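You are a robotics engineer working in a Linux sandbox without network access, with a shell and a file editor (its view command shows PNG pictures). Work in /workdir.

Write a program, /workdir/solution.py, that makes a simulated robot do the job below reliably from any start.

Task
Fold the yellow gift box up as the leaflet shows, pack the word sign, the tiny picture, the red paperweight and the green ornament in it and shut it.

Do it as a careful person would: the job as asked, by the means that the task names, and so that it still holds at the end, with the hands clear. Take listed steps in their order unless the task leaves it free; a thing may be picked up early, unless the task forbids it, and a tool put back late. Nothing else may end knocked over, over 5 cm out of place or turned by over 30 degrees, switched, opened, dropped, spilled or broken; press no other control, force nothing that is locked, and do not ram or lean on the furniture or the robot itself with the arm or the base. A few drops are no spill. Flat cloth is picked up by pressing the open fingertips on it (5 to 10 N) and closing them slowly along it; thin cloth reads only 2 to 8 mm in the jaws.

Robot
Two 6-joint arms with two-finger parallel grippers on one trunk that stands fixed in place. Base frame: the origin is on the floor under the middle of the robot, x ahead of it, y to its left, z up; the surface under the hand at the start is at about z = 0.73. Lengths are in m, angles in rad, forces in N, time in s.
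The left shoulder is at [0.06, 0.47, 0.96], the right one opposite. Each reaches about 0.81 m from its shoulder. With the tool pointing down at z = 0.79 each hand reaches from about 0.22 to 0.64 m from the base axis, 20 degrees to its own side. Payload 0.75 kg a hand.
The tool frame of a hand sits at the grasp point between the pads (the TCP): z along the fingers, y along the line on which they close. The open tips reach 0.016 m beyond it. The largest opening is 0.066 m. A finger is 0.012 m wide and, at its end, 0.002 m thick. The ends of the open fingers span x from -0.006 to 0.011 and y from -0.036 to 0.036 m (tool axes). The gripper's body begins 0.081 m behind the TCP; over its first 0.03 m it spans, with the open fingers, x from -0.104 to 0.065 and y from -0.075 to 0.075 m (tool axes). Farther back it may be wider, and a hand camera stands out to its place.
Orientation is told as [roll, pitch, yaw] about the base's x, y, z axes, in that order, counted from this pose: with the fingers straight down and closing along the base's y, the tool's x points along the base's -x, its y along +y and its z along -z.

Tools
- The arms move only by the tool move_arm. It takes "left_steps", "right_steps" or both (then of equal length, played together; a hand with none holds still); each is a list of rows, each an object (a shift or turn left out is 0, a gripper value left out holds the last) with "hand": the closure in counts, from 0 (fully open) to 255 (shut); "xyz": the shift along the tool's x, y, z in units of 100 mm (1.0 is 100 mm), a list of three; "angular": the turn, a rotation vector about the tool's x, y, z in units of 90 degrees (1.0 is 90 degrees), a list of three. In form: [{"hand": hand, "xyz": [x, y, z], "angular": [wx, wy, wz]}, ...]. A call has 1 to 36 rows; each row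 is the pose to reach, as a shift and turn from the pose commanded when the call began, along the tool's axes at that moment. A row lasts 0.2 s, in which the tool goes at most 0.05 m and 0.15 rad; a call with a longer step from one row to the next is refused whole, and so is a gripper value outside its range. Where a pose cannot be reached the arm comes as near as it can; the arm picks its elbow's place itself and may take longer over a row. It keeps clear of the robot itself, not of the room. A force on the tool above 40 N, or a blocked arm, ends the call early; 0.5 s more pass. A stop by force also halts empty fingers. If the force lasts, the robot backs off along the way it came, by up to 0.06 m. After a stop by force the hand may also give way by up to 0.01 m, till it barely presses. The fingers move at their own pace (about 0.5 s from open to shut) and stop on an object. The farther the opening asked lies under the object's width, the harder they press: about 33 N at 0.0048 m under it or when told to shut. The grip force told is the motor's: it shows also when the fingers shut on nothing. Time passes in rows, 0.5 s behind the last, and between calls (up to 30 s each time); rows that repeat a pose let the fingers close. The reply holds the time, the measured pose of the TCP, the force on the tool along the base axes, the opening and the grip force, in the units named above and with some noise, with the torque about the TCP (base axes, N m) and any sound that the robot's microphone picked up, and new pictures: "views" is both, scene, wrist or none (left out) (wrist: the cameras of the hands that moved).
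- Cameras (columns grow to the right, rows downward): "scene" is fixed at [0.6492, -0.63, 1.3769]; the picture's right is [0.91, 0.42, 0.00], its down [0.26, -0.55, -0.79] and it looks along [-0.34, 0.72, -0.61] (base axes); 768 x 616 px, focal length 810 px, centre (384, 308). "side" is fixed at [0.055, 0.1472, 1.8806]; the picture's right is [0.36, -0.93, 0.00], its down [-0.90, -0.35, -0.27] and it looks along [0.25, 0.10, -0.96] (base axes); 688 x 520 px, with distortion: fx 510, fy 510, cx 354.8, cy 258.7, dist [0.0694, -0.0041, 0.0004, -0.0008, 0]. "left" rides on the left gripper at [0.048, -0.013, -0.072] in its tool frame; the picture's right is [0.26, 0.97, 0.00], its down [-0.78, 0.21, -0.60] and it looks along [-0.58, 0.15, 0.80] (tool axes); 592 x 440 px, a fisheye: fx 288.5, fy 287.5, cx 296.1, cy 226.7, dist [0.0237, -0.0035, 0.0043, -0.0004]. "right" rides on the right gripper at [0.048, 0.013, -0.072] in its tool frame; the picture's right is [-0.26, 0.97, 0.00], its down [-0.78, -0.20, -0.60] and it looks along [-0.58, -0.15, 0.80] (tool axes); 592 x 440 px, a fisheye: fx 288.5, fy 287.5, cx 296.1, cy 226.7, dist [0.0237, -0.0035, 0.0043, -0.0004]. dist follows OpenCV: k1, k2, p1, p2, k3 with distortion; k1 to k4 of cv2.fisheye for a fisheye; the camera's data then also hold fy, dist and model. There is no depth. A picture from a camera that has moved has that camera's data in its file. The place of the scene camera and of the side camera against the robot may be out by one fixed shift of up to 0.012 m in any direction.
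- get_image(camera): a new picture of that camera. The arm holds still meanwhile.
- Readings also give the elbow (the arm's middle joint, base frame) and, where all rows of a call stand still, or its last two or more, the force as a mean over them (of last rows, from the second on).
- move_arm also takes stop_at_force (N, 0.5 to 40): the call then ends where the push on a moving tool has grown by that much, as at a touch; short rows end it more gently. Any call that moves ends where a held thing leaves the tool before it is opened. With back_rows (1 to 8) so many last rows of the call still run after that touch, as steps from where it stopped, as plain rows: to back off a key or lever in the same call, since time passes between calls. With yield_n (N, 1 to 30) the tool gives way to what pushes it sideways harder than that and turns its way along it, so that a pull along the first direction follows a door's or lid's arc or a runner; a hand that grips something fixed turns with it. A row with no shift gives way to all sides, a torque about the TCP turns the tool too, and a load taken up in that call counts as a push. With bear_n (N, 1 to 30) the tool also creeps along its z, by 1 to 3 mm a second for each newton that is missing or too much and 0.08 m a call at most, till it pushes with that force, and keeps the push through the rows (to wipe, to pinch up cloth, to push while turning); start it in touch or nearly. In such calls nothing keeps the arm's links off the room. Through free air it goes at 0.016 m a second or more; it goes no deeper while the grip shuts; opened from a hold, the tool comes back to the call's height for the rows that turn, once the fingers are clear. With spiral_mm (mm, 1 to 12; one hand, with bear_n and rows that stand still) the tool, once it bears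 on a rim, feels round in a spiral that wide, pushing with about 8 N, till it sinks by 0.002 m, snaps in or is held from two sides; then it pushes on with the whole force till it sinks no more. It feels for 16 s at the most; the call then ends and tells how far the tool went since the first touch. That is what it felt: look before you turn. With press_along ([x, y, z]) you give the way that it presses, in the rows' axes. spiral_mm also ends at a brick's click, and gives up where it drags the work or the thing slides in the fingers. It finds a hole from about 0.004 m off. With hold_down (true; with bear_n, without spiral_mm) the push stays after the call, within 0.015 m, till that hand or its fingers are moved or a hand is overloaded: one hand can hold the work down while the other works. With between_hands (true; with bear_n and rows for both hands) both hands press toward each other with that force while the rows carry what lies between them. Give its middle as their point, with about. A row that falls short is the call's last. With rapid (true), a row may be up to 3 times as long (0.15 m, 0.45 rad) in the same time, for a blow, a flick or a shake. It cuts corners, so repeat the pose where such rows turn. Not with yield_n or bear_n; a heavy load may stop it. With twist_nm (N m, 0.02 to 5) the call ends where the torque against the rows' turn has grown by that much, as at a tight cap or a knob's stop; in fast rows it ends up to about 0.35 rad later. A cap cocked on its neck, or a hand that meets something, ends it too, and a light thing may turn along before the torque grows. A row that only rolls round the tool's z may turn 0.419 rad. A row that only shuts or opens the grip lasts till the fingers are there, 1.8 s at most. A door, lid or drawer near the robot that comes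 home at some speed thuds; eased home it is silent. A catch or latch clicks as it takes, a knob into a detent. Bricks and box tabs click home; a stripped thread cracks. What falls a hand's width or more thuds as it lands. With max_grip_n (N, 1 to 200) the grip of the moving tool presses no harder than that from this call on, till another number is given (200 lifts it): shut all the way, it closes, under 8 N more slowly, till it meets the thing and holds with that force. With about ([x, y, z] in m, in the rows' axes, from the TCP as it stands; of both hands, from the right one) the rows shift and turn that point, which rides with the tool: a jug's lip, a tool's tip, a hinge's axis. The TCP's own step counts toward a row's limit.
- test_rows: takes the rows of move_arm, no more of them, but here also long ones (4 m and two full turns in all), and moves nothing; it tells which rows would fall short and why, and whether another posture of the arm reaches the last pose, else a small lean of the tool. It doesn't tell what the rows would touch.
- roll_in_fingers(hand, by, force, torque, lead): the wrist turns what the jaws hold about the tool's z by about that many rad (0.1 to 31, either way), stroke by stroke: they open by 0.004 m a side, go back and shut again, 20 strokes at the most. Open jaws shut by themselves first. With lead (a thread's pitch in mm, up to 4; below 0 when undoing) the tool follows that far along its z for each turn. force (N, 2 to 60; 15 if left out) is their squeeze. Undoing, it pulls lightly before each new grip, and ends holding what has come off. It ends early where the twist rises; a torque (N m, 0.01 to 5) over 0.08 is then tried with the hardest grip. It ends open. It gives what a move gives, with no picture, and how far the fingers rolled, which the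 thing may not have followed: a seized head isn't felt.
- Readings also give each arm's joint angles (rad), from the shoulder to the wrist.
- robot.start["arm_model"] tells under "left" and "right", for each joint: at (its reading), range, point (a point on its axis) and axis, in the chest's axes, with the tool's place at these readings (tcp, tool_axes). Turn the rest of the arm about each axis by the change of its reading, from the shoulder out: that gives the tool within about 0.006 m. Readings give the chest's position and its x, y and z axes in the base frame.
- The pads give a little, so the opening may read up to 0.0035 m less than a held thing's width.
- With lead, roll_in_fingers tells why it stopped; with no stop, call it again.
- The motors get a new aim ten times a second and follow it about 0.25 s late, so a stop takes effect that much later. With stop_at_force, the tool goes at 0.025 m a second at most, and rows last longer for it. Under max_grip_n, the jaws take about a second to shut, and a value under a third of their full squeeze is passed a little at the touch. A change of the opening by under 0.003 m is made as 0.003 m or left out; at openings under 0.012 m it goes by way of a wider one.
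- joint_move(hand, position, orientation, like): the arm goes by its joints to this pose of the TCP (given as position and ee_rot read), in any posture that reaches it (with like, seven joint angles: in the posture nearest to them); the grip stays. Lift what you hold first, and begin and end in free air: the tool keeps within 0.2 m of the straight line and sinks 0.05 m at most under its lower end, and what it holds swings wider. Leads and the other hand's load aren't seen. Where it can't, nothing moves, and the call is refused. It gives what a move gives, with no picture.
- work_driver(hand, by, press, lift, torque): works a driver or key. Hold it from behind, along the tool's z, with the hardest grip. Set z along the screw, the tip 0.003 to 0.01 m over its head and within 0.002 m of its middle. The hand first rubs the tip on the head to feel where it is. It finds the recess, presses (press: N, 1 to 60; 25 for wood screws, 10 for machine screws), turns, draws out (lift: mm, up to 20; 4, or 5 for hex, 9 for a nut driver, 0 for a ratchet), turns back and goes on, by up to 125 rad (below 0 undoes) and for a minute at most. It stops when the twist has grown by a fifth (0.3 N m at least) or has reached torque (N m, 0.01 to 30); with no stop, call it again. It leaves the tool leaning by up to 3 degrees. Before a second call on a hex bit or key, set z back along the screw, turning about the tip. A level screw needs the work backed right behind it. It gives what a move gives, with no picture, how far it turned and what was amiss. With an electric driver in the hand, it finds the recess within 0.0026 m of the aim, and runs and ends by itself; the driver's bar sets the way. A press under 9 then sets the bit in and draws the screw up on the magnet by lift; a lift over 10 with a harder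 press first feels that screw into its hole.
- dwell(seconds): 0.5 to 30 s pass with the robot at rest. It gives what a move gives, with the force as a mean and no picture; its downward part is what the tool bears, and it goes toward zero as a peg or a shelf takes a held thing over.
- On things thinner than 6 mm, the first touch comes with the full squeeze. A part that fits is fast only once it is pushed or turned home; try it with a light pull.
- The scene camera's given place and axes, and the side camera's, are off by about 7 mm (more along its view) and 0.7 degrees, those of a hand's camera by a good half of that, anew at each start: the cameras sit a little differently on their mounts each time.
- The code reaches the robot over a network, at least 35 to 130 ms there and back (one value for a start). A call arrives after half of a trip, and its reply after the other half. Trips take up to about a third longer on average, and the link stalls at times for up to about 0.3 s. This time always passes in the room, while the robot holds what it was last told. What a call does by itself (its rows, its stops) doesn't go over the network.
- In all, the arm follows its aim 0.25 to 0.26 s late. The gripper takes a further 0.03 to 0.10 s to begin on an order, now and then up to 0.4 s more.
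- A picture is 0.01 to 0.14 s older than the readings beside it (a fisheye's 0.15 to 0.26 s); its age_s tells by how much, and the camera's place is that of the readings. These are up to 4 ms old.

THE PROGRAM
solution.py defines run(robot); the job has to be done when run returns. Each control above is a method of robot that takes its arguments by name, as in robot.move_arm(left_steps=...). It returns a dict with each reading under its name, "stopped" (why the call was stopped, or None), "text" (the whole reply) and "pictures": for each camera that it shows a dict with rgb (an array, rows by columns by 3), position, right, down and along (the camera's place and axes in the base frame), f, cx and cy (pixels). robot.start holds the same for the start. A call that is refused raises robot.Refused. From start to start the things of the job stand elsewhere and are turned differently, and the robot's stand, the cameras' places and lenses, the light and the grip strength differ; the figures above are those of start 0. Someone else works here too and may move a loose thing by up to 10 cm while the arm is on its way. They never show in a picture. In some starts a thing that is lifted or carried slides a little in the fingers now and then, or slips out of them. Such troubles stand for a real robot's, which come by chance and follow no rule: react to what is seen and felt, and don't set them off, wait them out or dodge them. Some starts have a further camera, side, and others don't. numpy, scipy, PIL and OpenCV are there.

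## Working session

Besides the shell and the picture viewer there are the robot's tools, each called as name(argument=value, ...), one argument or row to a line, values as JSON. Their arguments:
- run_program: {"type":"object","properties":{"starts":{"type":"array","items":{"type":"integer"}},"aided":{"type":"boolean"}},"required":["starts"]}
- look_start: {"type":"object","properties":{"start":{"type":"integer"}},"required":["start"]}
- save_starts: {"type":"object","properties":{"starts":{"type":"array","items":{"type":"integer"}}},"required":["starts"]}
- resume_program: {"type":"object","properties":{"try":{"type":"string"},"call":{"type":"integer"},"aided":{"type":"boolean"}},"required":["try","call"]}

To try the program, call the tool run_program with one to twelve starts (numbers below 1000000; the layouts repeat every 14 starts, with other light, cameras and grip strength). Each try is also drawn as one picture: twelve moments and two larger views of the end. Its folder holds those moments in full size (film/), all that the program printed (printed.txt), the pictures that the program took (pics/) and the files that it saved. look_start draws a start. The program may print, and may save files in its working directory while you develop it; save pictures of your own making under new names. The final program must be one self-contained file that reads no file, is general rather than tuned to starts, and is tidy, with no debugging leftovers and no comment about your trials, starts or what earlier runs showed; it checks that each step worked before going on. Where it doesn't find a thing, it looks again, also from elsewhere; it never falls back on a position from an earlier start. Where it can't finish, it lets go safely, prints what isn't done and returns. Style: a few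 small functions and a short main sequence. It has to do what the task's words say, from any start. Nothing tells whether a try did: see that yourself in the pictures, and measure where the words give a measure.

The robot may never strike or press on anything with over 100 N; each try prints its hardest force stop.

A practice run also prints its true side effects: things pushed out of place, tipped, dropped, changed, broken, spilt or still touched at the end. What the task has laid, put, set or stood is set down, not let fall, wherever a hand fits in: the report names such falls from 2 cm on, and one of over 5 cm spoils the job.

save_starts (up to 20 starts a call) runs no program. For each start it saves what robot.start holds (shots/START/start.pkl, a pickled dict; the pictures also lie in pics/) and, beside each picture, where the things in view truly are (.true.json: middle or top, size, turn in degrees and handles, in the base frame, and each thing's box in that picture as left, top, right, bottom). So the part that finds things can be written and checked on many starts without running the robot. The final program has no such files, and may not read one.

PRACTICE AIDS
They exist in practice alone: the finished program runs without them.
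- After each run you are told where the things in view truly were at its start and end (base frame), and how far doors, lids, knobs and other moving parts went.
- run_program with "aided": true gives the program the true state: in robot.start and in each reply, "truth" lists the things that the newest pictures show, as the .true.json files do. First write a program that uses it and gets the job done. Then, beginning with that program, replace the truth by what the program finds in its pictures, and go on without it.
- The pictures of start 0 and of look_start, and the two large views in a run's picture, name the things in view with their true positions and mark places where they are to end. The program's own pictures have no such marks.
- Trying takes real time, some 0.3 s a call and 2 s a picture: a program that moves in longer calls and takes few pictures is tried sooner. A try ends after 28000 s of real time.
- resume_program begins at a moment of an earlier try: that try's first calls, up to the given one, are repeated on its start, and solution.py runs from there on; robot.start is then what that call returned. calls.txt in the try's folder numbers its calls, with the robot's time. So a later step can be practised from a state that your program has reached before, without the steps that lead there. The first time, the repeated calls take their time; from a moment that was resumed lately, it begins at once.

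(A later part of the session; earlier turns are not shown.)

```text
truly, parts that move: yellow gift box back wall turns from 90 (shut) to 0 (open) degrees: -0 at the start, -0.4 to 90.7 on the way, 87.1 at the end; yellow gift box right side turns from 90 (shut) to 0 (open) degrees: 0 at the start, -0.1 to 159.3 on the way, 89.7 at the end; yellow gift box left side turns from 90 (shut) to 0 (open) degrees: 0 at the start, -0.1 to 156.7 on the way, 89.7 at the end; yellow gift box right back ear turns from 90 (shut) to 0 (open) degrees: 0 at the start, -74.9 to 152 on the way, 89.4 at the end; yellow gift box front wall turns from 90 (shut) to 0 (open) degrees: -0 at the start, -0.3 to 91.7 on the way, 89.3 at the end; yellow gift box left back ear turns from 90 (shut) to 0 (open) degrees: 0 at the start, -66.7 to 146.8 on the way, 89.5 at the end; yellow gift box wall top turns from 90 (shut) to 0 (open) degrees: -0 at the start, -0 to 90.4 on the way, 80.8 at the end; yellow gift box lid turns from 90 (shut) to 0 (open) degrees: 0 at the start, -0.1 to 95.8 on the way, 95.8 at the end

start 33: the program ran to its end; ended at 3295 s after 961 calls; force stops 0; side effects: none; picture: runs/094_start33/film.png
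truly, at the start (base frame, m): yellow gift box middle [0.329, -0.023, 0.731], turned -89.0 degrees; word sign middle [0.449, -0.223, 0.75], turned -79.0 degrees; yellow gift box inside top [0.331, -0.023, 0.733], turned -89.0 degrees; tiny picture middle [0.452, -0.325, 0.748], turned -93.0 degrees; red paperweight middle [0.349, -0.226, 0.751], turned -71.0 degrees; green ornament middle [0.357, -0.321, 0.75], turned -105.0 degrees; yellow gift box back wall middle [0.419, -0.021, 0.731], turned to -0.0 degrees (shut 90.0, open 0.0); yellow gift box left side middle [0.326, 0.082, 0.731], turned to 0.0 degrees (shut 90.0, open 0.0); yellow gift box left back ear middle [0.416, 0.084, 0.731], turned to 0.0 degrees (shut 90.0, open 0.0); yellow gift box front wall middle [0.239, -0.026, 0.731], turned to -0.0 degrees (shut 90.0, open 0.0); yellow gift box right side middle [0.332, -0.128, 0.731], turned to 0.0 degrees (shut 90.0, open 0.0); yellow gift box left front ear middle [0.235, 0.079, 0.731], turned to 0.0 degrees (shut 90.0, open 0.0); yellow gift box wall top middle [0.216, -0.026, 0.731], turned to -0.0 degrees (shut 90.0, open 0.0); yellow gift box right back ear middle [0.421, -0.126, 0.731], turned to 0.0 degrees (shut 90.0, open 0.0); yellow gift box lid middle [0.504, -0.019, 0.731], turned to -0.0 degrees (shut 90.0, open 0.0); yellow gift box inner wall middle [0.193, -0.027, 0.731], turned to -0.0 degrees (shut 90.0, open 0.0)
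truly, at the end (base frame, m): yellow gift box middle [0.315, 0.073, 0.731], turned -40.0 degrees; word sign middle [0.284, 0.067, 0.744], turned 139.0 degrees; yellow gift box inside top [0.316, 0.074, 0.733], turned -40.0 degrees; tiny picture middle [0.312, 0.108, 0.742], turned -130.0 degrees; red paperweight middle [0.339, 0.029, 0.745], turned -129.0 degrees; green ornament middle [0.366, 0.071, 0.744], turned 131.0 degrees; gift board middle [0.403, -0.267, 0.734], turned -85.0 degrees; yellow gift box left back ear middle [0.31, 0.165, 0.751], turned to 89.3 degrees (shut 90.0, open 0.0); yellow gift box left lid wing middle [0.258, 0.128, 0.753], turned to 95.1 degrees (shut 90.0, open 0.0); yellow gift box left side middle [0.25, 0.128, 0.751], turned to 89.7 degrees (shut 90.0, open 0.0); yellow gift box back wall middle [0.361, 0.127, 0.751], turned to 87.0 degrees (shut 90.0, open 0.0); yellow gift box lid middle [0.32, 0.078, 0.767], turned to 95.8 degrees (shut 90.0, open 0.0); yellow gift box right back ear middle [0.407, 0.084, 0.75], turned to 89.3 degrees (shut 90.0, open 0.0); yellow gift box left front ear middle [0.225, 0.061, 0.751], turned to 89.5 degrees (shut 90.0, open 0.0); yellow gift box wall top middle [0.272, 0.021, 0.771], turned to 85.6 degrees (shut 90.0, open 0.0); yellow gift box lid flap middle [0.277, 0.027, 0.749], turned to 83.6 degrees (shut 90.0, open 0.0)
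truly, parts that move: yellow gift box back wall turns from 90 (shut) to 0 (open) degrees: -0 at the start, -0.5 to 90.7 on the way, 87 at the end; yellow gift box left side turns from 90 (shut) to 0 (open) degrees: 0 at the start, -0.1 to 157.2 on the way, 89.7 at the end; yellow gift box left back ear turns from 90 (shut) to 0 (open) degrees: 0 at the start, -68.2 to 144.7 on the way, 89.3 at the end; yellow gift box front wall turns from 90 (shut) to 0 (open) degrees: -0 at the start, -0 to 91.1 on the way, 89.2 at the end; yellow gift box right side turns from 90 (shut) to 0 (open) degrees: 0 at the start, -0.1 to 158.9 on the way, 91.1 at the end; yellow gift box left front ear turns from 90 (shut) to 0 (open) degrees: 0 at the start, -68.3 to 159.9 on the way, 89.5 at the end; yellow gift box wall top turns from 90 (shut) to 0 (open) degrees: -0 at the start, -0 to 94.7 on the way, 85.6 at the end; yellow gift box right back ear turns from 90 (shut) to 0 (open) degrees: 0 at the start, -73.6 to 151.4 on the way, 89.3 at the end

start 34: the program ran to its end; ended at 3908 s after 1190 calls; force stops 0; side effects: none; picture: runs/094_start34/film.png
truly, at the start (base frame, m): yellow gift box middle [0.335, 0.173, 0.731], turned -9.0 degrees; word sign middle [0.516, -0.043, 0.75], turned -36.0 degrees; yellow gift box inside top [0.335, 0.175, 0.733], turned -9.0 degrees; tiny picture middle [0.588, -0.115, 0.748], turned -50.0 degrees; red paperweight middle [0.445, -0.113, 0.751], turned -28.0 degrees; green ornament middle [0.515, -0.177, 0.75], turned -62.0 degrees; yellow gift box back wall middle [0.349, 0.263, 0.731], turned to -0.0 degrees (shut 90.0, open 0.0); yellow gift box right side middle [0.439, 0.157, 0.731], turned to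 0.0 degrees (shut 90.0, open 0.0); yellow gift box right back ear middle [0.452, 0.246, 0.731], turned to 0.0 degrees (shut 90.0, open 0.0); yellow gift box front wall middle [0.321, 0.084, 0.731], turned to -0.0 degrees (shut 90.0, open 0.0); yellow gift box left side middle [0.231, 0.189, 0.731], turned to 0.0 degrees (shut 90.0, open 0.0); yellow gift box right front ear middle [0.425, 0.067, 0.731], turned to 0.0 degrees (shut 90.0, open 0.0); yellow gift box wall top middle [0.318, 0.062, 0.731], turned to -0.0 degrees (shut 90.0, open 0.0); yellow gift box left back ear middle [0.245, 0.278, 0.731], turned to 0.0 degrees (shut 90.0, open 0.0); yellow gift box lid middle [0.361, 0.347, 0.731], turned to 0.0 degrees (shut 90.0, open 0.0); yellow gift box right lid wing middle [0.456, 0.335, 0.731], turned to 0.0 degrees (shut 90.0, open 0.0)
truly, at the end (base frame, m): yellow gift box middle [0.307, 0.068, 0.731], turned -40.0 degrees; word sign middle [0.281, 0.06, 0.744], turned 140.0 degrees; yellow gift box inside top [0.308, 0.069, 0.733], turned -40.0 degrees; tiny picture middle [0.301, 0.105, 0.742], turned -41.0 degrees; red paperweight middle [0.336, 0.028, 0.745], turned -129.0 degrees; green ornament middle [0.355, 0.069, 0.744], turned -172.0 degrees; yellow gift box left back ear middle [0.302, 0.16, 0.751], turned to 89.3 degrees (shut 90.0, open 0.0); yellow gift box left lid wing middle [0.249, 0.124, 0.753], turned to 93.1 degrees (shut 90.0, open 0.0); yellow gift box left side middle [0.242, 0.123, 0.751], turned to 89.7 degrees (shut 90.0, open 0.0); yellow gift box back wall middle [0.353, 0.122, 0.751], turned to 87.1 degrees (shut 90.0, open 0.0); yellow gift box lid middle [0.311, 0.073, 0.767], turned to 95.8 degrees (shut 90.0, open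 0.0); yellow gift box right back ear middle [0.398, 0.078, 0.75], turned to 89.3 degrees (shut 90.0, open 0.0); yellow gift box left front ear middle [0.216, 0.056, 0.751], turned to 89.5 degrees (shut 90.0, open 0.0); yellow gift box wall top middle [0.263, 0.016, 0.771], turned to 80.3 degrees (shut 90.0, open 0.0); yellow gift box lid flap middle [0.269, 0.023, 0.749], turned to 83.6 degrees (shut 90.0, open 0.0); yellow gift box right front ear middle [0.31, -0.023, 0.75], turned to 89.5 degrees (shut 90.0, open 0.0)
truly, parts that move: yellow gift box back wall turns from 90 (shut) to 0 (open) degrees: -0 at the start, -0.6 to 90.6 on the way, 87.1 at the end; yellow gift box right side turns from 90 (shut) to 0 (open) degrees: 0 at the start, -0.1 to 158.9 on the way, 91 at the end; yellow gift box right back ear turns from 90 (shut) to 0 (open) degrees: 0 at the start, -73.6 to 149.9 on the way, 89.3 at the end; yellow gift box front wall turns from 90 (shut) to 0 (open) degrees: -0 at the start, -0.3 to 91.7 on the way, 89.3 at the end; yellow gift box left side turns from 90 (shut) to 0 (open) degrees: 0 at the start, -0.1 to 157.5 on the way, 89.7 at the end; yellow gift box right front ear turns from 90 (shut) to 0 (open) degrees: 0 at the start, -73.6 to 152 on the way, 89.5 at the end; yellow gift box wall top turns from 90 (shut) to 0 (open) degrees: -0 at the start, -0 to 94.6 on the way, 80.3 at the end; yellow gift box left back ear turns from 90 (shut) to 0 (open) degrees: 0 at the start, -69.1 to 146.2 on the way, 89.3 at the end

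start 35: the program ran to its end; ended at 4263 s after 1213 calls; force stops 0; side effects: none; picture: runs/094_start35/film.png
truly, at the start (base frame, m): yellow gift box middle [0.352, 0.197, 0.731], turned -55.0 degrees; word sign middle [0.506, -0.021, 0.75], turned -32.0 degrees; yellow gift box inside top [0.353, 0.198, 0.733], turned -55.0 degrees; tiny picture middle [0.583, -0.088, 0.748], turned -46.0 degrees; red paperweight middle [0.44, -0.096, 0.751], turned -24.0 degrees; green ornament middle [0.515, -0.155, 0.75], turned -58.0 degrees; yellow gift box back wall middle [0.426, 0.248, 0.731], turned to -0.0 degrees (shut 90.0, open 0.0); yellow gift box right front ear middle [0.336, 0.059, 0.731], turned to 0.0 degrees (shut 90.0, open 0.0); yellow gift box left side middle [0.292, 0.284, 0.731], turned to 0.0 degrees (shut 90.0, open 0.0); yellow gift box front wall middle [0.278, 0.146, 0.731], turned to -0.0 degrees (shut 90.0, open 0.0); yellow gift box right side middle [0.412, 0.11, 0.731], turned to 0.0 degrees (shut 90.0, open 0.0); yellow gift box left back ear middle [0.366, 0.334, 0.731], turned to 0.0 degrees (shut 90.0, open 0.0); gift board middle [0.506, -0.085, 0.734], turned -38.0 degrees; yellow gift box right back ear middle [0.485, 0.161, 0.731], turned to 0.0 degrees (shut 90.0, open 0.0); yellow gift box wall top middle [0.259, 0.133, 0.731], turned to -0.0 degrees (shut 90.0, open 0.0); yellow gift box left front ear middle [0.217, 0.232, 0.731], turned to 0.0 degrees (shut 90.0, open 0.0)
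truly, at the end (base frame, m): yellow gift box middle [0.306, 0.069, 0.731], turned -41.0 degrees; word sign middle [0.279, 0.068, 0.744], turned 139.0 degrees; yellow gift box inside top [0.307, 0.07, 0.733], turned -41.0 degrees; tiny picture middle [0.302, 0.11, 0.742], turned -41.0 degrees; red paperweight middle [0.335, 0.026, 0.745], turned 139.0 degrees; green ornament middle [0.357, 0.073, 0.744], turned 105.0 degrees; yellow gift box left back ear middle [0.302, 0.161, 0.751], turned to 89.3 degrees (shut 90.0, open 0.0); yellow gift box left lid wing middle [0.249, 0.125, 0.753], turned to 96.0 degrees (shut 90.0, open 0.0); yellow gift box left side middle [0.241, 0.125, 0.751], turned to 89.7 degrees (shut 90.0, open 0.0); yellow gift box back wall middle [0.353, 0.123, 0.751], turned to 87.0 degrees (shut 90.0, open 0.0); yellow gift box lid middle [0.31, 0.074, 0.767], turned to 95.8 degrees (shut 90.0, open 0.0); yellow gift box right back ear middle [0.398, 0.078, 0.751], turned to 89.5 degrees (shut 90.0, open 0.0); yellow gift box left front ear middle [0.215, 0.058, 0.751], turned to 89.5 degrees (shut 90.0, open 0.0); yellow gift box wall top middle [0.262, 0.018, 0.771], turned to 83.3 degrees (shut 90.0, open 0.0); yellow gift box lid flap middle [0.267, 0.024, 0.749], turned to 81.9 degrees (shut 90.0, open 0.0); yellow gift box inner wall middle [0.264, 0.02, 0.752], turned to 96.9 degrees (shut 90.0, open 0.0)
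truly, parts that move: yellow gift box back wall turns from 90 (shut) to 0 (open) degrees: -0 at the start, -0.4 to 90.6 on the way, 87 at the end; yellow gift box right front ear turns from 90 (shut) to 0 (open) degrees: 0 at the start, -76.4 to 163.8 on the way, 89.5 at the end; yellow gift box left side turns from 90 (shut) to 0 (open) degrees: 0 at the start, -0.1 to 157.6 on the way, 89.7 at the end; yellow gift box front wall turns from 90 (shut) to 0 (open) degrees: -0 at the start, -0.1 to 91.5 on the way, 89.4 at the end; yellow gift box right side turns from 90 (shut) to 0 (open) degrees: 0 at the start, -0.1 to 159.8 on the way, 89.7 at the end; yellow gift box left back ear turns from 90 (shut) to 0 (open) degrees: 0 at the start, -69.4 to 146 on the way, 89.3 at the end; yellow gift box right back ear turns from 90 (shut) to 0 (open) degrees: 0 at the start, -76.3 to 152.6 on the way, 89.5 at the end; yellow gift box wall top turns from 90 (shut) to 0 (open) degrees: -0 at the start, -0.3 to 92.9 on the way, 83.3 at the end
word sign: it is not where it was
word sign: it is not where it was
red paperweight: it is not in the hand

start 36: the program ran to its end; ended at 3837 s after 1093 calls; force stops 1, the hardest at 40 N; side effects: none; picture: runs/094_start36/film.png
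truly, at the start (base frame, m): yellow gift box middle [0.382, 0.159, 0.731], turned -84.0 degrees; word sign middle [0.541, -0.049, 0.75], turned -53.0 degrees; yellow gift box inside top [0.384, 0.159, 0.733], turned -84.0 degrees; tiny picture middle [0.589, -0.14, 0.748], turned -67.0 degrees; red paperweight middle [0.453, -0.096, 0.751], turned -45.0 degrees; green ornament middle [0.501, -0.178, 0.75], turned -79.0 degrees; yellow gift box left side middle [0.371, 0.264, 0.731], turned to 0.0 degrees (shut 90.0, open 0.0); yellow gift box front wall middle [0.292, 0.15, 0.731], turned to -0.0 degrees (shut 90.0, open 0.0); yellow gift box left front ear middle [0.28, 0.254, 0.731], turned to 0.0 degrees (shut 90.0, open 0.0); yellow gift box wall top middle [0.27, 0.147, 0.731], turned to -0.0 degrees (shut 90.0, open 0.0); yellow gift box back wall middle [0.472, 0.169, 0.731], turned to -0.0 degrees (shut 90.0, open 0.0); yellow gift box left back ear middle [0.46, 0.273, 0.731], turned to 0.0 degrees (shut 90.0, open 0.0); yellow gift box inner wall middle [0.247, 0.145, 0.731], turned to 0.0 degrees (shut 90.0, open 0.0); yellow gift box right side middle [0.393, 0.055, 0.731], turned to 0.0 degrees (shut 90.0, open 0.0); yellow gift box right front ear middle [0.302, 0.045, 0.731], turned to 0.0 degrees (shut 90.0, open 0.0); gift board middle [0.519, -0.109, 0.734], turned -59.0 degrees
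truly, at the end (base frame, m): yellow gift box middle [0.315, 0.072, 0.731], turned -41.0 degrees; word sign middle [0.287, 0.072, 0.744], turned 139.0 degrees; yellow gift box inside top [0.316, 0.073, 0.733], turned -41.0 degrees; tiny picture middle [0.313, 0.11, 0.742], turned -42.0 degrees; red paperweight middle [0.335, 0.032, 0.745], turned -131.0 degrees; green ornament middle [0.368, 0.07, 0.744], turned 114.0 degrees; yellow gift box left back ear middle [0.312, 0.164, 0.751], turned to 89.6 degrees (shut 90.0, open 0.0); yellow gift box left lid wing middle [0.259, 0.128, 0.753], turned to 96.9 degrees (shut 90.0, open 0.0); yellow gift box left side middle [0.251, 0.128, 0.751], turned to 89.7 degrees (shut 90.0, open 0.0); yellow gift box back wall middle [0.363, 0.125, 0.751], turned to 87.0 degrees (shut 90.0, open 0.0); yellow gift box lid middle [0.32, 0.077, 0.767], turned to 95.8 degrees (shut 90.0, open 0.0); yellow gift box right back ear middle [0.407, 0.08, 0.751], turned to 89.3 degrees (shut 90.0, open 0.0); yellow gift box left front ear middle [0.225, 0.062, 0.751], turned to 89.5 degrees (shut 90.0, open 0.0); yellow gift box wall top middle [0.271, 0.021, 0.771], turned to 75.0 degrees (shut 90.0, open 0.0); yellow gift box lid flap middle [0.276, 0.027, 0.749], turned to 81.7 degrees (shut 90.0, open 0.0); yellow gift box inner wall middle [0.273, 0.023, 0.753], turned to 105.1 degrees (shut 90.0, open 0.0)
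truly, parts that move: yellow gift box left side turns from 90 (shut) to 0 (open) degrees: 0 at the start, -0.1 to 155.3 on the way, 89.7 at the end; yellow gift box front wall turns from 90 (shut) to 0 (open) degrees: -0 at the start, -0 to 90.9 on the way, 89.6 at the end; yellow gift box left front ear turns from 90 (shut) to 0 (open) degrees: 0 at the start, -62.3 to 155.5 on the way, 89.5 at the end; yellow gift box wall top turns from 90 (shut) to 0 (open) degrees: -0 at the start, -0 to 117.9 on the way, 75 at the end; yellow gift box back wall turns from 90 (shut) to 0 (open) degrees: -0 at the start, -0.6 to 90.6 on the way, 87 at the end; yellow gift box left back ear turns from 90 (shut) to 0 (open) degrees: 0 at the start, -62.3 to 144.9 on the way, 89.6 at the end; yellow gift box inner wall turns from 90 (shut) to 0 (open) degrees: 0 at the start, -3 to 120.8 on the way, 105.1 at the end; yellow gift box right side turns from 90 (shut) to 0 (open) degrees: 0 at the start, 0 to 157.5 on the way, 89.7 at the end
front: a hand was stopped by force

start 37: the program ran to its end; ended at 3798 s after 1193 calls; force stops 0; side effects: none; picture: runs/094_start37/film.png
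truly, at the start (base frame, m): yellow gift box middle [0.392, 0.174, 0.731], turned -21.0 degrees; word sign middle [0.552, -0.026, 0.75], turned -42.0 degrees; yellow gift box inside top [0.393, 0.176, 0.733], turned -21.0 degrees; tiny picture middle [0.616, -0.106, 0.748], turned -56.0 degrees; red paperweight middle [0.474, -0.089, 0.751], turned -34.0 degrees; green ornament middle [0.537, -0.16, 0.75], turned -68.0 degrees; yellow gift box left side middle [0.294, 0.212, 0.731], turned to 0.0 degrees (shut 90.0, open 0.0); yellow gift box back wall middle [0.424, 0.259, 0.731], turned to -0.0 degrees (shut 90.0, open 0.0); yellow gift box left back ear middle [0.326, 0.295, 0.731], turned to 0.0 degrees (shut 90.0, open 0.0); yellow gift box front wall middle [0.36, 0.09, 0.731], turned to -0.0 degrees (shut 90.0, open 0.0); yellow gift box left front ear middle [0.262, 0.126, 0.731], turned to 0.0 degrees (shut 90.0, open 0.0); yellow gift box wall top middle [0.352, 0.069, 0.731], turned to -0.0 degrees (shut 90.0, open 0.0); yellow gift box right side middle [0.491, 0.137, 0.731], turned to 0.0 degrees (shut 90.0, open 0.0); yellow gift box inner wall middle [0.344, 0.048, 0.731], turned to 0.0 degrees (shut 90.0, open 0.0); yellow gift box right back ear middle [0.522, 0.221, 0.731], turned to 0.0 degrees (shut 90.0, open 0.0); yellow gift box lid middle [0.454, 0.338, 0.731], turned to 0.0 degrees (shut 90.0, open 0.0)
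truly, at the end (base frame, m): yellow gift box middle [0.311, 0.069, 0.731], turned -42.0 degrees; word sign middle [0.28, 0.066, 0.744], turned 136.0 degrees; yellow gift box inside top [0.312, 0.07, 0.733], turned -42.0 degrees; tiny picture middle [0.306, 0.106, 0.742], turned -43.0 degrees; red paperweight middle [0.328, 0.024, 0.745], turned -133.0 degrees; green ornament middle [0.358, 0.069, 0.744], turned 60.0 degrees; yellow gift box left back ear middle [0.309, 0.161, 0.751], turned to 90.3 degrees (shut 90.0, open 0.0); yellow gift box left lid wing middle [0.255, 0.126, 0.753], turned to 93.4 degrees (shut 90.0, open 0.0); yellow gift box left side middle [0.247, 0.126, 0.751], turned to 89.6 degrees (shut 90.0, open 0.0); yellow gift box back wall middle [0.359, 0.122, 0.751], turned to 87.7 degrees (shut 90.0, open 0.0); yellow gift box lid middle [0.315, 0.074, 0.767], turned to 95.2 degrees (shut 90.0, open 0.0); yellow gift box left front ear middle [0.22, 0.06, 0.751], turned to 89.5 degrees (shut 90.0, open 0.0); yellow gift box right back ear middle [0.403, 0.076, 0.751], turned to 89.3 degrees (shut 90.0, open 0.0); yellow gift box wall top middle [0.265, 0.019, 0.771], turned to 81.4 degrees (shut 90.0, open 0.0); yellow gift box lid flap middle [0.271, 0.025, 0.749], turned to 84.2 degrees (shut 90.0, open 0.0); yellow gift box inner wall middle [0.268, 0.021, 0.752], turned to 97.7 degrees (shut 90.0, open 0.0)
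truly, parts that move: yellow gift box left side turns from 90 (shut) to 0 (open) degrees: 0 at the start, -0.2 to 158.3 on the way, 89.6 at the end; yellow gift box back wall turns from 90 (shut) to 0 (open) degrees: -0 at the start, -0.5 to 90.6 on the way, 87.7 at the end; yellow gift box left back ear turns from 90 (shut) to 0 (open) degrees: 0 at the start, -71.6 to 147.7 on the way, 90.3 at the end; yellow gift box front wall turns from 90 (shut) to 0 (open) degrees: -0 at the start, -0.3 to 91.6 on the way, 89.3 at the end; yellow gift box left front ear turns from 90 (shut) to 0 (open) degrees: 0 at the start, -71.6 to 160.1 on the way, 89.5 at the end; yellow gift box wall top turns from 90 (shut) to 0 (open) degrees: -0 at the start, -0.2 to 91.8 on the way, 81.4 at the end; yellow gift box right side turns from 90 (shut) to 0 (open) degrees: 0 at the start, 0 to 158.9 on the way, 89.5 at the end; yellow gift box inner wall turns from 90 (shut) to 0 (open) degrees: 0 at the start, -0.1 to 110.1 on the way, 97.7 at the end
right side: there is no place where both hands reach the box

start 38: the program did not end by itself; ended at 99 s after 30 calls; force stops 0; side effects: none; picture: runs/094_start38/film.png
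truly, at the start (base frame, m): yellow gift box middle [0.384, 0.079, 0.731], turned -34.0 degrees; word sign middle [0.606, -0.049, 0.75], turned -56.0 degrees; yellow gift box inside top [0.385, 0.08, 0.733], turned -34.0 degrees; tiny picture middle [0.65, -0.141, 0.748], turned -70.0 degrees; red paperweight middle [0.516, -0.092, 0.751], turned -48.0 degrees; green ornament middle [0.561, -0.176, 0.75], turned -82.0 degrees; yellow gift box left side middle [0.296, 0.137, 0.731], turned to 0.0 degrees (shut 90.0, open 0.0); yellow gift box front wall middle [0.334, 0.004, 0.731], turned to -0.0 degrees (shut 90.0, open 0.0); yellow gift box left front ear middle [0.246, 0.061, 0.731], turned to 0.0 degrees (shut 90.0, open 0.0); yellow gift box wall top middle [0.321, -0.015, 0.731], turned to -0.0 degrees (shut 90.0, open 0.0); yellow gift box back wall middle [0.434, 0.154, 0.731], turned to -0.0 degrees (shut 90.0, open 0.0); yellow gift box left back ear middle [0.346, 0.211, 0.731], turned to 0.0 degrees (shut 90.0, open 0.0); yellow gift box inner wall middle [0.308, -0.034, 0.731], turned to 0.0 degrees (shut 90.0, open 0.0); yellow gift box right side middle [0.471, 0.021, 0.731], turned to 0.0 degrees (shut 90.0, open 0.0); yellow gift box right front ear middle [0.42, -0.055, 0.731], turned to 0.0 degrees (shut 90.0, open 0.0); yellow gift box right back ear middle [0.52, 0.095, 0.731], turned to 0.0 degrees (shut 90.0, open 0.0)
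truly, at the end (base frame, m): yellow gift box middle [0.384, 0.079, 0.731], turned -34.0 degrees; word sign middle [0.606, -0.049, 0.75], turned -56.0 degrees; yellow gift box inside top [0.385, 0.08, 0.733], turned -34.0 degrees; tiny picture middle [0.65, -0.141, 0.748], turned -70.0 degrees; red paperweight middle [0.516, -0.092, 0.751], turned -48.0 degrees; green ornament middle [0.561, -0.176, 0.75], turned -82.0 degrees; yellow gift box left lid wing middle [0.403, 0.28, 0.731], turned to 0.0 degrees (shut 90.0, open 0.0); yellow gift box left back ear middle [0.346, 0.211, 0.731], turned to 0.0 degrees (shut 90.0, open 0.0); yellow gift box left side middle [0.296, 0.137, 0.731], turned to 0.0 degrees (shut 90.0, open 0.0); yellow gift box lid middle [0.481, 0.225, 0.731], turned to 0.0 degrees (shut 90.0, open 0.0); yellow gift box back wall middle [0.434, 0.154, 0.731], turned to -0.0 degrees (shut 90.0, open 0.0); yellow gift box lid flap middle [0.525, 0.292, 0.731], turned to 0.0 degrees (shut 90.0, open 0.0); box leaflet middle [0.443, 0.595, 0.863], turned -30.0 degrees; yellow gift box left front ear middle [0.246, 0.061, 0.731], turned to 0.0 degrees (shut 90.0, open 0.0); yellow gift box inner wall middle [0.308, -0.034, 0.731], turned to 0.0 degrees (shut 90.0, open 0.0); yellow gift box right front ear middle [0.42, -0.055, 0.731], turned to 0.0 degrees (shut 90.0, open 0.0)
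truly, parts that move: yellow gift box left side turns from 90 (shut) to 0 (open) degrees: 0 at the start, 0 to 0 on the way, 0 at the end; yellow gift box front wall turns from 90 (shut) to 0 (open) degrees: -0 at the start, -0 to -0 on the way, -0 at the end; yellow gift box left front ear turns from 90 (shut) to 0 (open) degrees: 0 at the start, 0 to 0 on the way, 0 at the end; yellow gift box wall top turns from 90 (shut) to 0 (open) degrees: -0 at the start, -0 to -0 on the way, -0 at the end; yellow gift box back wall turns from 90 (shut) to 0 (open) degrees: -0 at the start, -0 to -0 on the way, -0 at the end; yellow gift box left back ear turns from 90 (shut) to 0 (open) degrees: 0 at the start, 0 to 0 on the way, 0 at the end; yellow gift box inner wall turns from 90 (shut) to 0 (open) degrees: 0 at the start, 0 to 0 on the way, 0 at the end; yellow gift box right side turns from 90 (shut) to 0 (open) degrees: 0 at the start, 0 to 0 on the way, 0 at the end

start 39: the program ran to its end; ended at 4272 s after 1121 calls; force stops 0; side effects: none; picture: runs/094_start39/film.png
truly, at the start (base frame, m): yellow gift box middle [0.377, 0.061, 0.731], turned -60.0 degrees; word sign middle [0.537, -0.068, 0.75], turned -48.0 degrees; yellow gift box inside top [0.378, 0.062, 0.733], turned -60.0 degrees; tiny picture middle [0.592, -0.154, 0.748], turned -62.0 degrees; red paperweight middle [0.453, -0.123, 0.751], turned -40.0 degrees; green ornament middle [0.508, -0.2, 0.75], turned -74.0 degrees; yellow gift box right front ear middle [0.351, -0.076, 0.731], turned to 0.0 degrees (shut 90.0, open 0.0); gift board middle [0.52, -0.13, 0.734], turned -54.0 degrees; yellow gift box left side middle [0.323, 0.152, 0.731], turned to 0.0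 degrees (shut 90.0, open 0.0); yellow gift box right side middle [0.43, -0.03, 0.731], turned to 0.0 degrees (shut 90.0, open 0.0); yellow gift box left front ear middle [0.245, 0.105, 0.731], turned to 0.0 degrees (shut 90.0, open 0.0); yellow gift box left back ear middle [0.401, 0.197, 0.731], turned to 0.0 degrees (shut 90.0, open 0.0); yellow gift box front wall middle [0.299, 0.015, 0.731], turned to -0.0 degrees (shut 90.0, open 0.0); yellow gift box back wall middle [0.454, 0.107, 0.731], turned to -0.0 degrees (shut 90.0, open 0.0); yellow gift box wall top middle [0.279, 0.004, 0.731], turned to -0.0 degrees (shut 90.0, open 0.0); yellow gift box inner wall middle [0.26, -0.008, 0.731], turned to 0.0 degrees (shut 90.0, open 0.0)
truly, at the end (base frame, m): yellow gift box middle [0.317, 0.075, 0.731], turned -41.0 degrees; word sign middle [0.254, 0.065, 0.744], turned 140.0 degrees; yellow gift box inside top [0.319, 0.076, 0.733], turned -41.0 degrees; tiny picture middle [0.268, 0.105, 0.742], turned -40.0 degrees; red paperweight middle [0.305, 0.029, 0.745], turned -133.0 degrees; green ornament middle [0.311, 0.079, 0.744], turned 176.0 degrees; yellow gift box left back ear middle [0.314, 0.168, 0.751], turned to 89.0 degrees (shut 90.0, open 0.0); yellow gift box left lid wing middle [0.26, 0.131, 0.771], turned to 90.5 degrees (shut 90.0, open 0.0); yellow gift box left side middle [0.253, 0.132, 0.751], turned to 88.4 degrees (shut 90.0, open 0.0); yellow gift box lid middle [0.324, 0.082, 0.785], turned to 82.0 degrees (shut 90.0, open 0.0); yellow gift box back wall middle [0.365, 0.129, 0.751], turned to 85.3 degrees (shut 90.0, open 0.0); yellow gift box lid flap middle [0.279, 0.031, 0.784], turned to 88.9 degrees (shut 90.0, open 0.0);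 yellow gift box left front ear middle [0.226, 0.065, 0.752], turned to 89.5 degrees (shut 90.0, open 0.0); yellow gift box right back ear middle [0.41, 0.083, 0.751], turned to 89.1 degrees (shut 90.0, open 0.0); yellow gift box wall top middle [0.273, 0.024, 0.771], turned to 81.8 degrees (shut 90.0, open 0.0); yellow gift box right lid wing middle [0.379, 0.026, 0.771], turned to 98.9 degrees (shut 90.0, open 0.0)
truly, parts that move: yellow gift box right front ear turns from 90 (shut) to 0 (open) degrees: 0 at the start, -74.3 to 153 on the way, 89.5 at the end; yellow gift box left side turns from 90 (shut) to 0 (open) degrees: 0 at the start, -0.1 to 149.9 on the way, 88.4 at the end; yellow gift box right side turns from 90 (shut) to 0 (open) degrees: 0 at the start, 0 to 159.1 on the way, 88.9 at the end; yellow gift box left front ear turns from 90 (shut) to 0 (open) degrees: 0 at the start, -43.4 to 156.9 on the way, 89.5 at the end; yellow gift box left back ear turns from 90 (shut) to 0 (open) degrees: 0 at the start, -43.3 to 145 on the way, 89 at the end; yellow gift box front wall turns from 90 (shut) to 0 (open) degrees: -0 at the start, -0.4 to 91.7 on the way, 89.4 at the end; yellow gift box back wall turns from 90 (shut) to 0 (open) degrees: -0 at the start, -1.8 to 90.6 on the way, 85.3 at the end; yellow gift box wall top turns from 90 (shut) to 0 (open) degrees: -0 at the start, -0 to 92.2 on the way, 81.8 at the end
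lid: the box is not where it was
lid: the left hand has no free way
lid: there is no place where both hands reach the box
lid: there is no place where both hands reach the box
FAILED Trouble('the lid does not stay shut')

start 40: the simulator could not run this start; take another

start 41: the program ran to its end; ended at 1245 s after 365 calls; force stops 7, the hardest at 49 N; side effects: none; picture: runs/094_start41/film.png
truly, at the start (base frame, m): yellow gift box middle [0.362, 0.204, 0.731], turned -74.0 degrees; word sign middle [0.504, -0.056, 0.75], turned -33.0 degrees; yellow gift box inside top [0.364, 0.204, 0.733], turned -74.0 degrees; tiny picture middle [0.58, -0.123, 0.748], turned -47.0 degrees; red paperweight middle [0.437, -0.131, 0.751], turned -25.0 degrees; green ornament middle [0.511, -0.19, 0.75], turned -59.0 degrees; gift board middle [0.504, -0.12, 0.734], turned -39.0 degrees; yellow gift box right front ear middle [0.303, 0.078, 0.731], turned to 0.0 degrees (shut 90.0, open 0.0); yellow gift box right side middle [0.391, 0.103, 0.731], turned to 0.0 degrees (shut 90.0, open 0.0); yellow gift box front wall middle [0.276, 0.179, 0.731], turned to -0.0 degrees (shut 90.0, open 0.0); yellow gift box wall top middle [0.254, 0.173, 0.731], turned to -0.0 degrees (shut 90.0, open 0.0); yellow gift box inner wall middle [0.232, 0.167, 0.731], turned to 0.0 degrees (shut 90.0, open 0.0); yellow gift box right back ear middle [0.477, 0.128, 0.731], turned to 0.0 degrees (shut 90.0, open 0.0); yellow gift box back wall middle [0.449, 0.229, 0.731], turned to -0.0 degrees (shut 90.0, open 0.0); yellow gift box left front ear middle [0.246, 0.28, 0.731], turned to 0.0 degrees (shut 90.0, open 0.0); yellow gift box left side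 middle [0.334, 0.305, 0.731], turned to 0.0 degrees (shut 90.0, open 0.0)
truly, at the end (base frame, m): yellow gift box middle [0.359, 0.133, 0.731], turned -60.0 degrees; word sign middle [0.504, -0.056, 0.75], turned -33.0 degrees; yellow gift box inside top [0.36, 0.134, 0.733], turned -60.0 degrees; tiny picture middle [0.58, -0.123, 0.748], turned -47.0 degrees; red paperweight middle [0.437, -0.131, 0.751], turned -25.0 degrees; green ornament middle [0.511, -0.19, 0.75], turned -59.0 degrees; yellow gift box left side middle [0.307, 0.224, 0.736], turned to 13.8 degrees (shut 90.0, open 0.0); yellow gift box left back ear middle [0.385, 0.268, 0.736], turned to 0.1 degrees (shut 90.0, open 0.0); yellow gift box left front ear middle [0.228, 0.178, 0.737], turned to 0.9 degrees (shut 90.0, open 0.0); yellow gift box left lid wing middle [0.466, 0.304, 0.732], turned to 1.1 degrees (shut 90.0, open 0.0); yellow gift box back wall middle [0.437, 0.178, 0.731], turned to 0.0 degrees (shut 90.0, open 0.0); yellow gift box front wall middle [0.28, 0.088, 0.732], turned to 0.2 degrees (shut 90.0, open 0.0); yellow gift box wall top middle [0.261, 0.077, 0.732], turned to -0.2 degrees (shut 90.0, open 0.0); yellow gift box lid middle [0.511, 0.22, 0.731], turned to 0.0 degrees (shut 90.0, open 0.0); yellow gift box inner wall middle [0.241, 0.066, 0.732], turned to 0.1 degrees (shut 90.0, open 0.0); yellow gift box right side middle [0.402, 0.058, 0.751], turned to 87.5 degrees (shut 90.0, open 0.0)
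truly, parts that move: yellow gift box right front ear turns from 90 (shut) to 0 (open) degrees: 0 at the start, -73.4 to 0.6 on the way, -41.5 at the end; yellow gift box right side turns from 90 (shut) to 0 (open) degrees: 0 at the start, -0.1 to 158.8 on the way, 87.5 at the end; yellow gift box front wall turns from 90 (shut) to 0 (open) degrees: -0 at the start, -0 to 3.1 on the way, 0.2 at the end; yellow gift box wall top turns from 90 (shut) to 0 (open) degrees: -0 at the start, -0.3 to -0 on the way, -0.2 at the end; yellow gift box inner wall turns from 90 (shut) to 0 (open) degrees: 0 at the start, 0 to 0.4 on the way, 0.1 at the end; yellow gift box right back ear turns from 90 (shut) to 0 (open) degrees: 0 at the start, -73.4 to 0.7 on the way, -41.5 at the end; yellow gift box back wall turns from 90 (shut) to 0 (open) degrees: -0 at the start, -0.3 to 11.3 on the way, 0 at the end; yellow gift box left front ear turns from 90 (shut) to 0 (open) degrees: 0 at the start, 0 to 1.6 on the way, 0.9 at the end
left side: a hand was stopped by force
left side: a hand was stopped by force
left side: a hand was stopped by force
left side: a hand was stopped by force
left side: a hand was stopped by force
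left side: a hand was stopped by force
left side: a hand was stopped by force
FAILED Trouble('the crease of the left side is not folded')
```

```bash
cd /workdir; for s in 28 29 30 33 34 35 36 37 38 39 41; do echo -n "$s: "; grep '^==' runs/094_start$s/log.txt | tail -1; done; ls -la --time-style=full-iso runs/094_start*/log.txt | awk '{print $7,$9}'; cat runs/094_start38/log.txt; cat runs/094_start38/printed.txt; ls runs/094_start38 runs/094_start40
```

```text
28: == turn_flap tuck: call 825, 2871 s, real 4732 (moves 3529 pics 177)
29: == end: call 1072, 3551 s, real 5454 (moves 4501 pics 242)
30: == end: call 1037, 3493 s, real 5603 (moves 4649 pics 265)
33: == end: call 961, 3287 s, real 5073 (moves 4105 pics 237)
34: == end: call 1190, 3883 s, real 6041 (moves 5052 pics 298)
35: == end: call 1213, 4238 s, real 6549 (moves 5346 pics 313)
36: == end: call 1093, 3825 s, real 5777 (moves 4659 pics 253)
37: == end: call 1193, 3790 s, real 5594 (moves 4741 pics 241)
38: 39: == swing_lid : call 1115, 4220 s, real 6776 (moves 5069 pics 283)
41: == fold_side left side: call 343, 1148 s, real 2103 (moves 1777 pics 76)
07:00:11.436773638 runs/094_start28/log.txt
07:10:28.700745918 runs/094_start29/log.txt
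07:11:24.992743390 runs/094_start30/log.txt
07:03:56.152763547 runs/094_start33/log.txt
07:18:47.360723523 runs/094_start34/log.txt
07:27:00.496701377 runs/094_start35/log.txt
07:17:01.204728291 runs/094_start36/log.txt
07:13:53.048736741 runs/094_start37/log.txt
05:39:27.080991193 runs/094_start38/log.txt
07:35:07.472679508 runs/094_start39/log.txt
05:40:49.312987500 runs/094_start40/log.txt
06:17:31.364888608 runs/094_start41/log.txt
runs/094_start38:
calls.txt
film
film.png
log.txt
pics
pics.stream
printed.txt
solution.py
trace.txt

runs/094_start40:
log.txt
pics
pics.stream
printed.txt
solution.py
trace.txt
```

```bash
cd /workdir; python3 lg.py 094 41 | cut -c1-330 | head -14; python3 lg.py 094 28 raise_lid | cut -c1-330 | head -7; python3 lg.py 094 39 mash | cut -c1-600
```

```text
--- start 41
survey 0.366 0.203 -74.0 (0.362 0.204 -74.0 tilt 0) 2130
survey@30
prise_side RS@30 w27l [LS -0/1 RS 14/16 c91]
prise_side LS@82 swivel@82 [ c89] w19r [LS 11/13 RS 20/20 c89]
fold_side RS@167 w25r held(RS159) [RS 95/95 RFE -41/-42 RBE -43/-42 c90]
fold_side LS@196 carry@196 [RS 95/88 c81] w25l >> call 220 stopped in row 5 (left hand): the force on the tool passed its limit at 40 N (the readings are fro !!a hand was stopped by force [('fold_side', 1302), ('bear', 340),  [LS 13/14 LFE 0/1 LBE -0/0 RS 95/88 c85]
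fold_side LS@233 w25l >> call 242 stopped in row 4 (left hand): the force on the tool passed its limit at 46 N (the readings are fro !!a hand was stopped by force [('fold_side', 1302), ('bear', 340),  [LS 13/14 LFE 1/1 LBE -1/0 RS 95/88 c85]
fold_side LS@255 w25l >> call 264 stopped in row 4 (left hand): the force on the tool passed its limit at 45 N (the readings are fro !!a hand was stopped by force [('fold_side', 1302), ('bear', 340),  [LS 12/14 LFE 2/1 LBE 1/0 RS 95/88 c85]
fold_side LS@277 w25l >> call 286 stopped in row 4 (left hand): the force on the tool passed its limit at 44 N (the readings are fro !!a hand was stopped by force [('fold_side', 1302), ('bear', 340),  [LS 12/14 LFE 2/1 LBE -0/0 RS 95/88 c85]
fold_side LS@299 w25l >> call 308 stopped in row 4 (left hand): the force on the tool passed its limit at 44 N (the readings are fro !!a hand was stopped by force [('fold_side', 1302), ('bear', 340),  [LS 12/14 LFE 2/1 LBE 1/0 RS 95/88 c85]
fold_side LS@321 w25l >> call 330 stopped in row 4 (left hand): the force on the tool passed its limit at 49 N (the readings are fro !!a hand was stopped by force [('fold_side', 1302), ('bear', 340),  [LS 12/14 LFE 1/1 LBE -0/0 RS 95/88 c85]
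fold_side LS@343 w25l >> call 352 stopped in row 4 (left hand): the force on the tool passed its limit at 49 N (the readings are fro !!a hand was stopped by force [('fold_side', 1302), ('bear', 340),  [LS 12/14 LFE 1/1 LBE 1/0 RS 95/88 c85] FAILED Trouble('the crease of the left side is not folded') [('drive', 98), ('main', 4), 
--- start 28
raise_lid back@486 carry@486 >> call 490 heard: click, click [ c78] w12l [BW 48/47 LID 11/11 c76]
turn_flap LW@542 w13l [BW 48/46 LID 9/11 c72] [BW 45/46 LID -1/-2 LW 83/82 c83]
turn_flap RW@578 w13l [BW 45/44 LID -1/-1 c72] [BW 44/42 LID -2/0 RW 83/82 c81]
turn_flap tuck@615 carry@615 [ c81] w14l [BW 44/42 LID -2/-0 c73] !!the left hand has no free way [('turn_flap', 1480), ('clamp', 947 [BW 42/42 LID 1/-0 TK -3/-3 c78]
turn_flap tuck@664 w7le [BW 41/42 LID 1/-0 c71] !!the left hand has no free way [('turn_flap', 1480), ('clamp', 947 [BW 42/42 LID 0/-0 TK -3/-3 c78]
turn_flap tuck@692 w5le [BW 43/42 LID -1/-0 c74] !!the left hand has no free way [('turn_flap', 1480), ('clamp', 947 [BW 42/42 LID -1/-0 TK -2/-3 c78]
--- start 39
mash_wing LW@567 w21l [BW 27/25 LID 9/9 c77] [BW 8/5 LID 1/4 LW 96/94 c85]
mash_wing RW@601 w20l [BW 9/6 LID 1/4 c81] [BW 7/5 LID 1/4 RW 104/103 c82] carry@635 [ c74] wnon find_gift word sign 0.51 f9 err(6 9) in box (262 47 173) call 664 find_gift tiny picture 0.57 f9 err(8 8) in box (363 21 160) call 670 find_gift red paperweight 0.64 f9 err(7 7) in box (238 -50 94) call 676 find_gift green ornament 0.65 f9 err(7 6) in box (331 -71 53) call 678 find_gift word sign 0.52 f9 err(7 7) in box (264 46 173) call 680
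move_gift word sign@680 [BW 9/6 LID 1/4 c79] wnon find_gift word sign 0.55 f3 err(4 6) in box (-20 -21 181) call 710 find_gift tiny picture 0.57 f9 err(9 8) in box (365 22 161) call 712
move_gift tiny picture@712 [BW 8/6 LID 2/4 c79] wnon find_gift tiny picture 0.57 f3 err(5 7) in box (-30 25 178) call 742 find_gift red paperweight 0.64 f9 err(8 7) in box (239 -48 93) call 744
move_gift red paperweight@744 [BW 8/6 LID 1/4 c78] wnon find_gift red paperweight 0.47 f3 err(5 7) in box (43 -18 89) call 774 find_gift green ornament 0.63 f9 err(8 6) in box (332 -70 53) call 776
move_gift green ornament@776 [BW 9/6 LID 0/4 c78] wnon find_gift green ornament 0.57 f3 err(5 6) in box (35 36 44) call 806 find_gift word sign 0.47 f3 err(4 7) in box (-21 -21 179) call 808 find_gift tiny picture 0.55 f3 err(5 6) in box (-29 24 177) call 810 find_gift red paperweight 0.49 f3 err(4 7) in box (43 -18 91) call 812 find_gift green ornament 0.59 f3 err(5 6) in box (36 36 39) call 814
shut_lid lid@817 swing_lid@817 w24l [BW 8/6 LID 3/4 c82] tuck_in@851 !!the box is not where it was [('tuck_in', 1741)] !!the box is not where it was [('shut_lid', 1776), ('w', 72), ('tuc [BW 79/45 LID 7/40 TK 88/59 v5 c57]
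shut_lid lid@874 swing_lid@874 carry@874 [BW 79/41 LID 7/35 TK 88/59 c62] w27l [BW 41/42 LID 38/52 TK 88/59 c69] tuck_in@921 !!the left hand has no free way [('tuck_in', 1747), ('descend', 915 !!the left hand has no free way [('shut_lid', 1776), ('w', 72), ('t [BW 44/46 LID 55/42 TK 32/59 c65]
shut_lid lid@939 swing_lid@939 carry@939 [LID 55/41 TK 32/59 c63] w27l [BW 50/46 LID 37/40 TK 32/59 v3 c69] tuck_in@988 held(FW89 BW85 LID82 TK85) held(FW89 BW85 LID82 TK85) [BW 86/85 LID 79/82 TK 88/85 c73]
shut_lid lid@1032 swing_lid@1032 w2le [BW 47/44 LID 57/48 TK 88/60 v5 c58] tuck_in@1064 !! hands within 9 mm at call 1064 !! hands within 10 mm at call 1067 held(FW89 BW85 LID83 TK89) held(FW89 BW85 LID82 TK89) [BW 87/85 LID 80/82 TK 91/89 c74]
shut_lid lid@1109 swing_lid@1109 !!there is no place where both hands reach the box [('swing_lid', 1 !!there is no place where both hands reach the box [('shut_lid', 17 [BW 87/85 LID 79/82 TK 92/89 c72]
shut_lid lid@1115 swing_lid@1115 !!there is no place where both hands reach the box [('swing_lid', 1 !!there is no place where both hands reach the box [('shut_lid', 17 [BW 86/85 LID 80/82 TK 91/89 c75] FAILED Trouble('the lid does not stay shut') [('drive', 98), ('main', 4), ('shut', 1833)]
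```

```bash
cd /workdir; free -m; cat /sys/fs/cgroup/memory.max /sys/fs/cgroup/memory.peak /sys/fs/cgroup/memory.events 2>/dev/null; dmesg 2>/dev/null | tail -3; nproc; tail -3 runs/094_start38/calls.txt; tail -2 runs/094_start38/trace.txt; tail -2 runs/094_start40/trace.txt; cat t27.py; df -h /workdir | tail -1
```

```text
               total        used        free      shared  buff/cache   available
Mem:            3984         361        3500          13         359        3622
Swap:              0           0           0
2
28 91.1 s move_arm
29 91.2 s get_image
30 98.9 s move_arm
28 r r14 [-31.9 -57.7  72.9] [ 31.3 -76.9  73. ] F [  2. -16.   1.] o 66.1 g 0.0 miss [-1.1  0.4  1. ]
30 r r17 [ 119.3 -335.3  233.7] [ 156.  -390.3  233.2] F [ 4.  7. -0.] o 66.1 g 0.0 miss [-1.2  1.4 -0.6]
28 r r16 [ -25.3 -131.1   72.9] [  38.5 -147.9   73.1] F [-2. 13. -4.] o 66.0 g 0.0 miss [-1.8 -0.6  1. ]
30 r r17 [ 155.  -407.7  233.5] [ 189.6 -463.9  232.3] F [3. 6. 0.] o 66.0 g 0.0 miss [-2.5  2.2 -1.1]
from dev2 import *
def pics(run):
    for p in pickle.load(open('runs/%s/pics.pkl'%run,'rb')):
        if p['cam'] in HANDS: yield p
def view(p):
    g=Job(Stub(1)); g.__dict__.update(pickle.loads(p['state'])); arm=getattr(g,p['cam'])
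    return g,View({**p['picture'],'rgb':cv2.imdecode(p['picture']['rgb'],1)},g.arms,arm)
if __name__=='__main__':
  for run,n in (('090_start3',866),('090_start4',883),('090_start6',835),('090_start10',994)):
    for p in pics(run):
        if p['n']==n:
            g,v=view(p); b=track(g.box,[v],['lid']); print(run,'%.2f'%certainty(b,[v]),len(v.support(b)),g.box.local(b.point((0,0,0))).round(1),round(b.yaw-g.box.yaw,1),round(b.angles['lid']))
/dev/vda        252G  8.1G   74G  10% /
```

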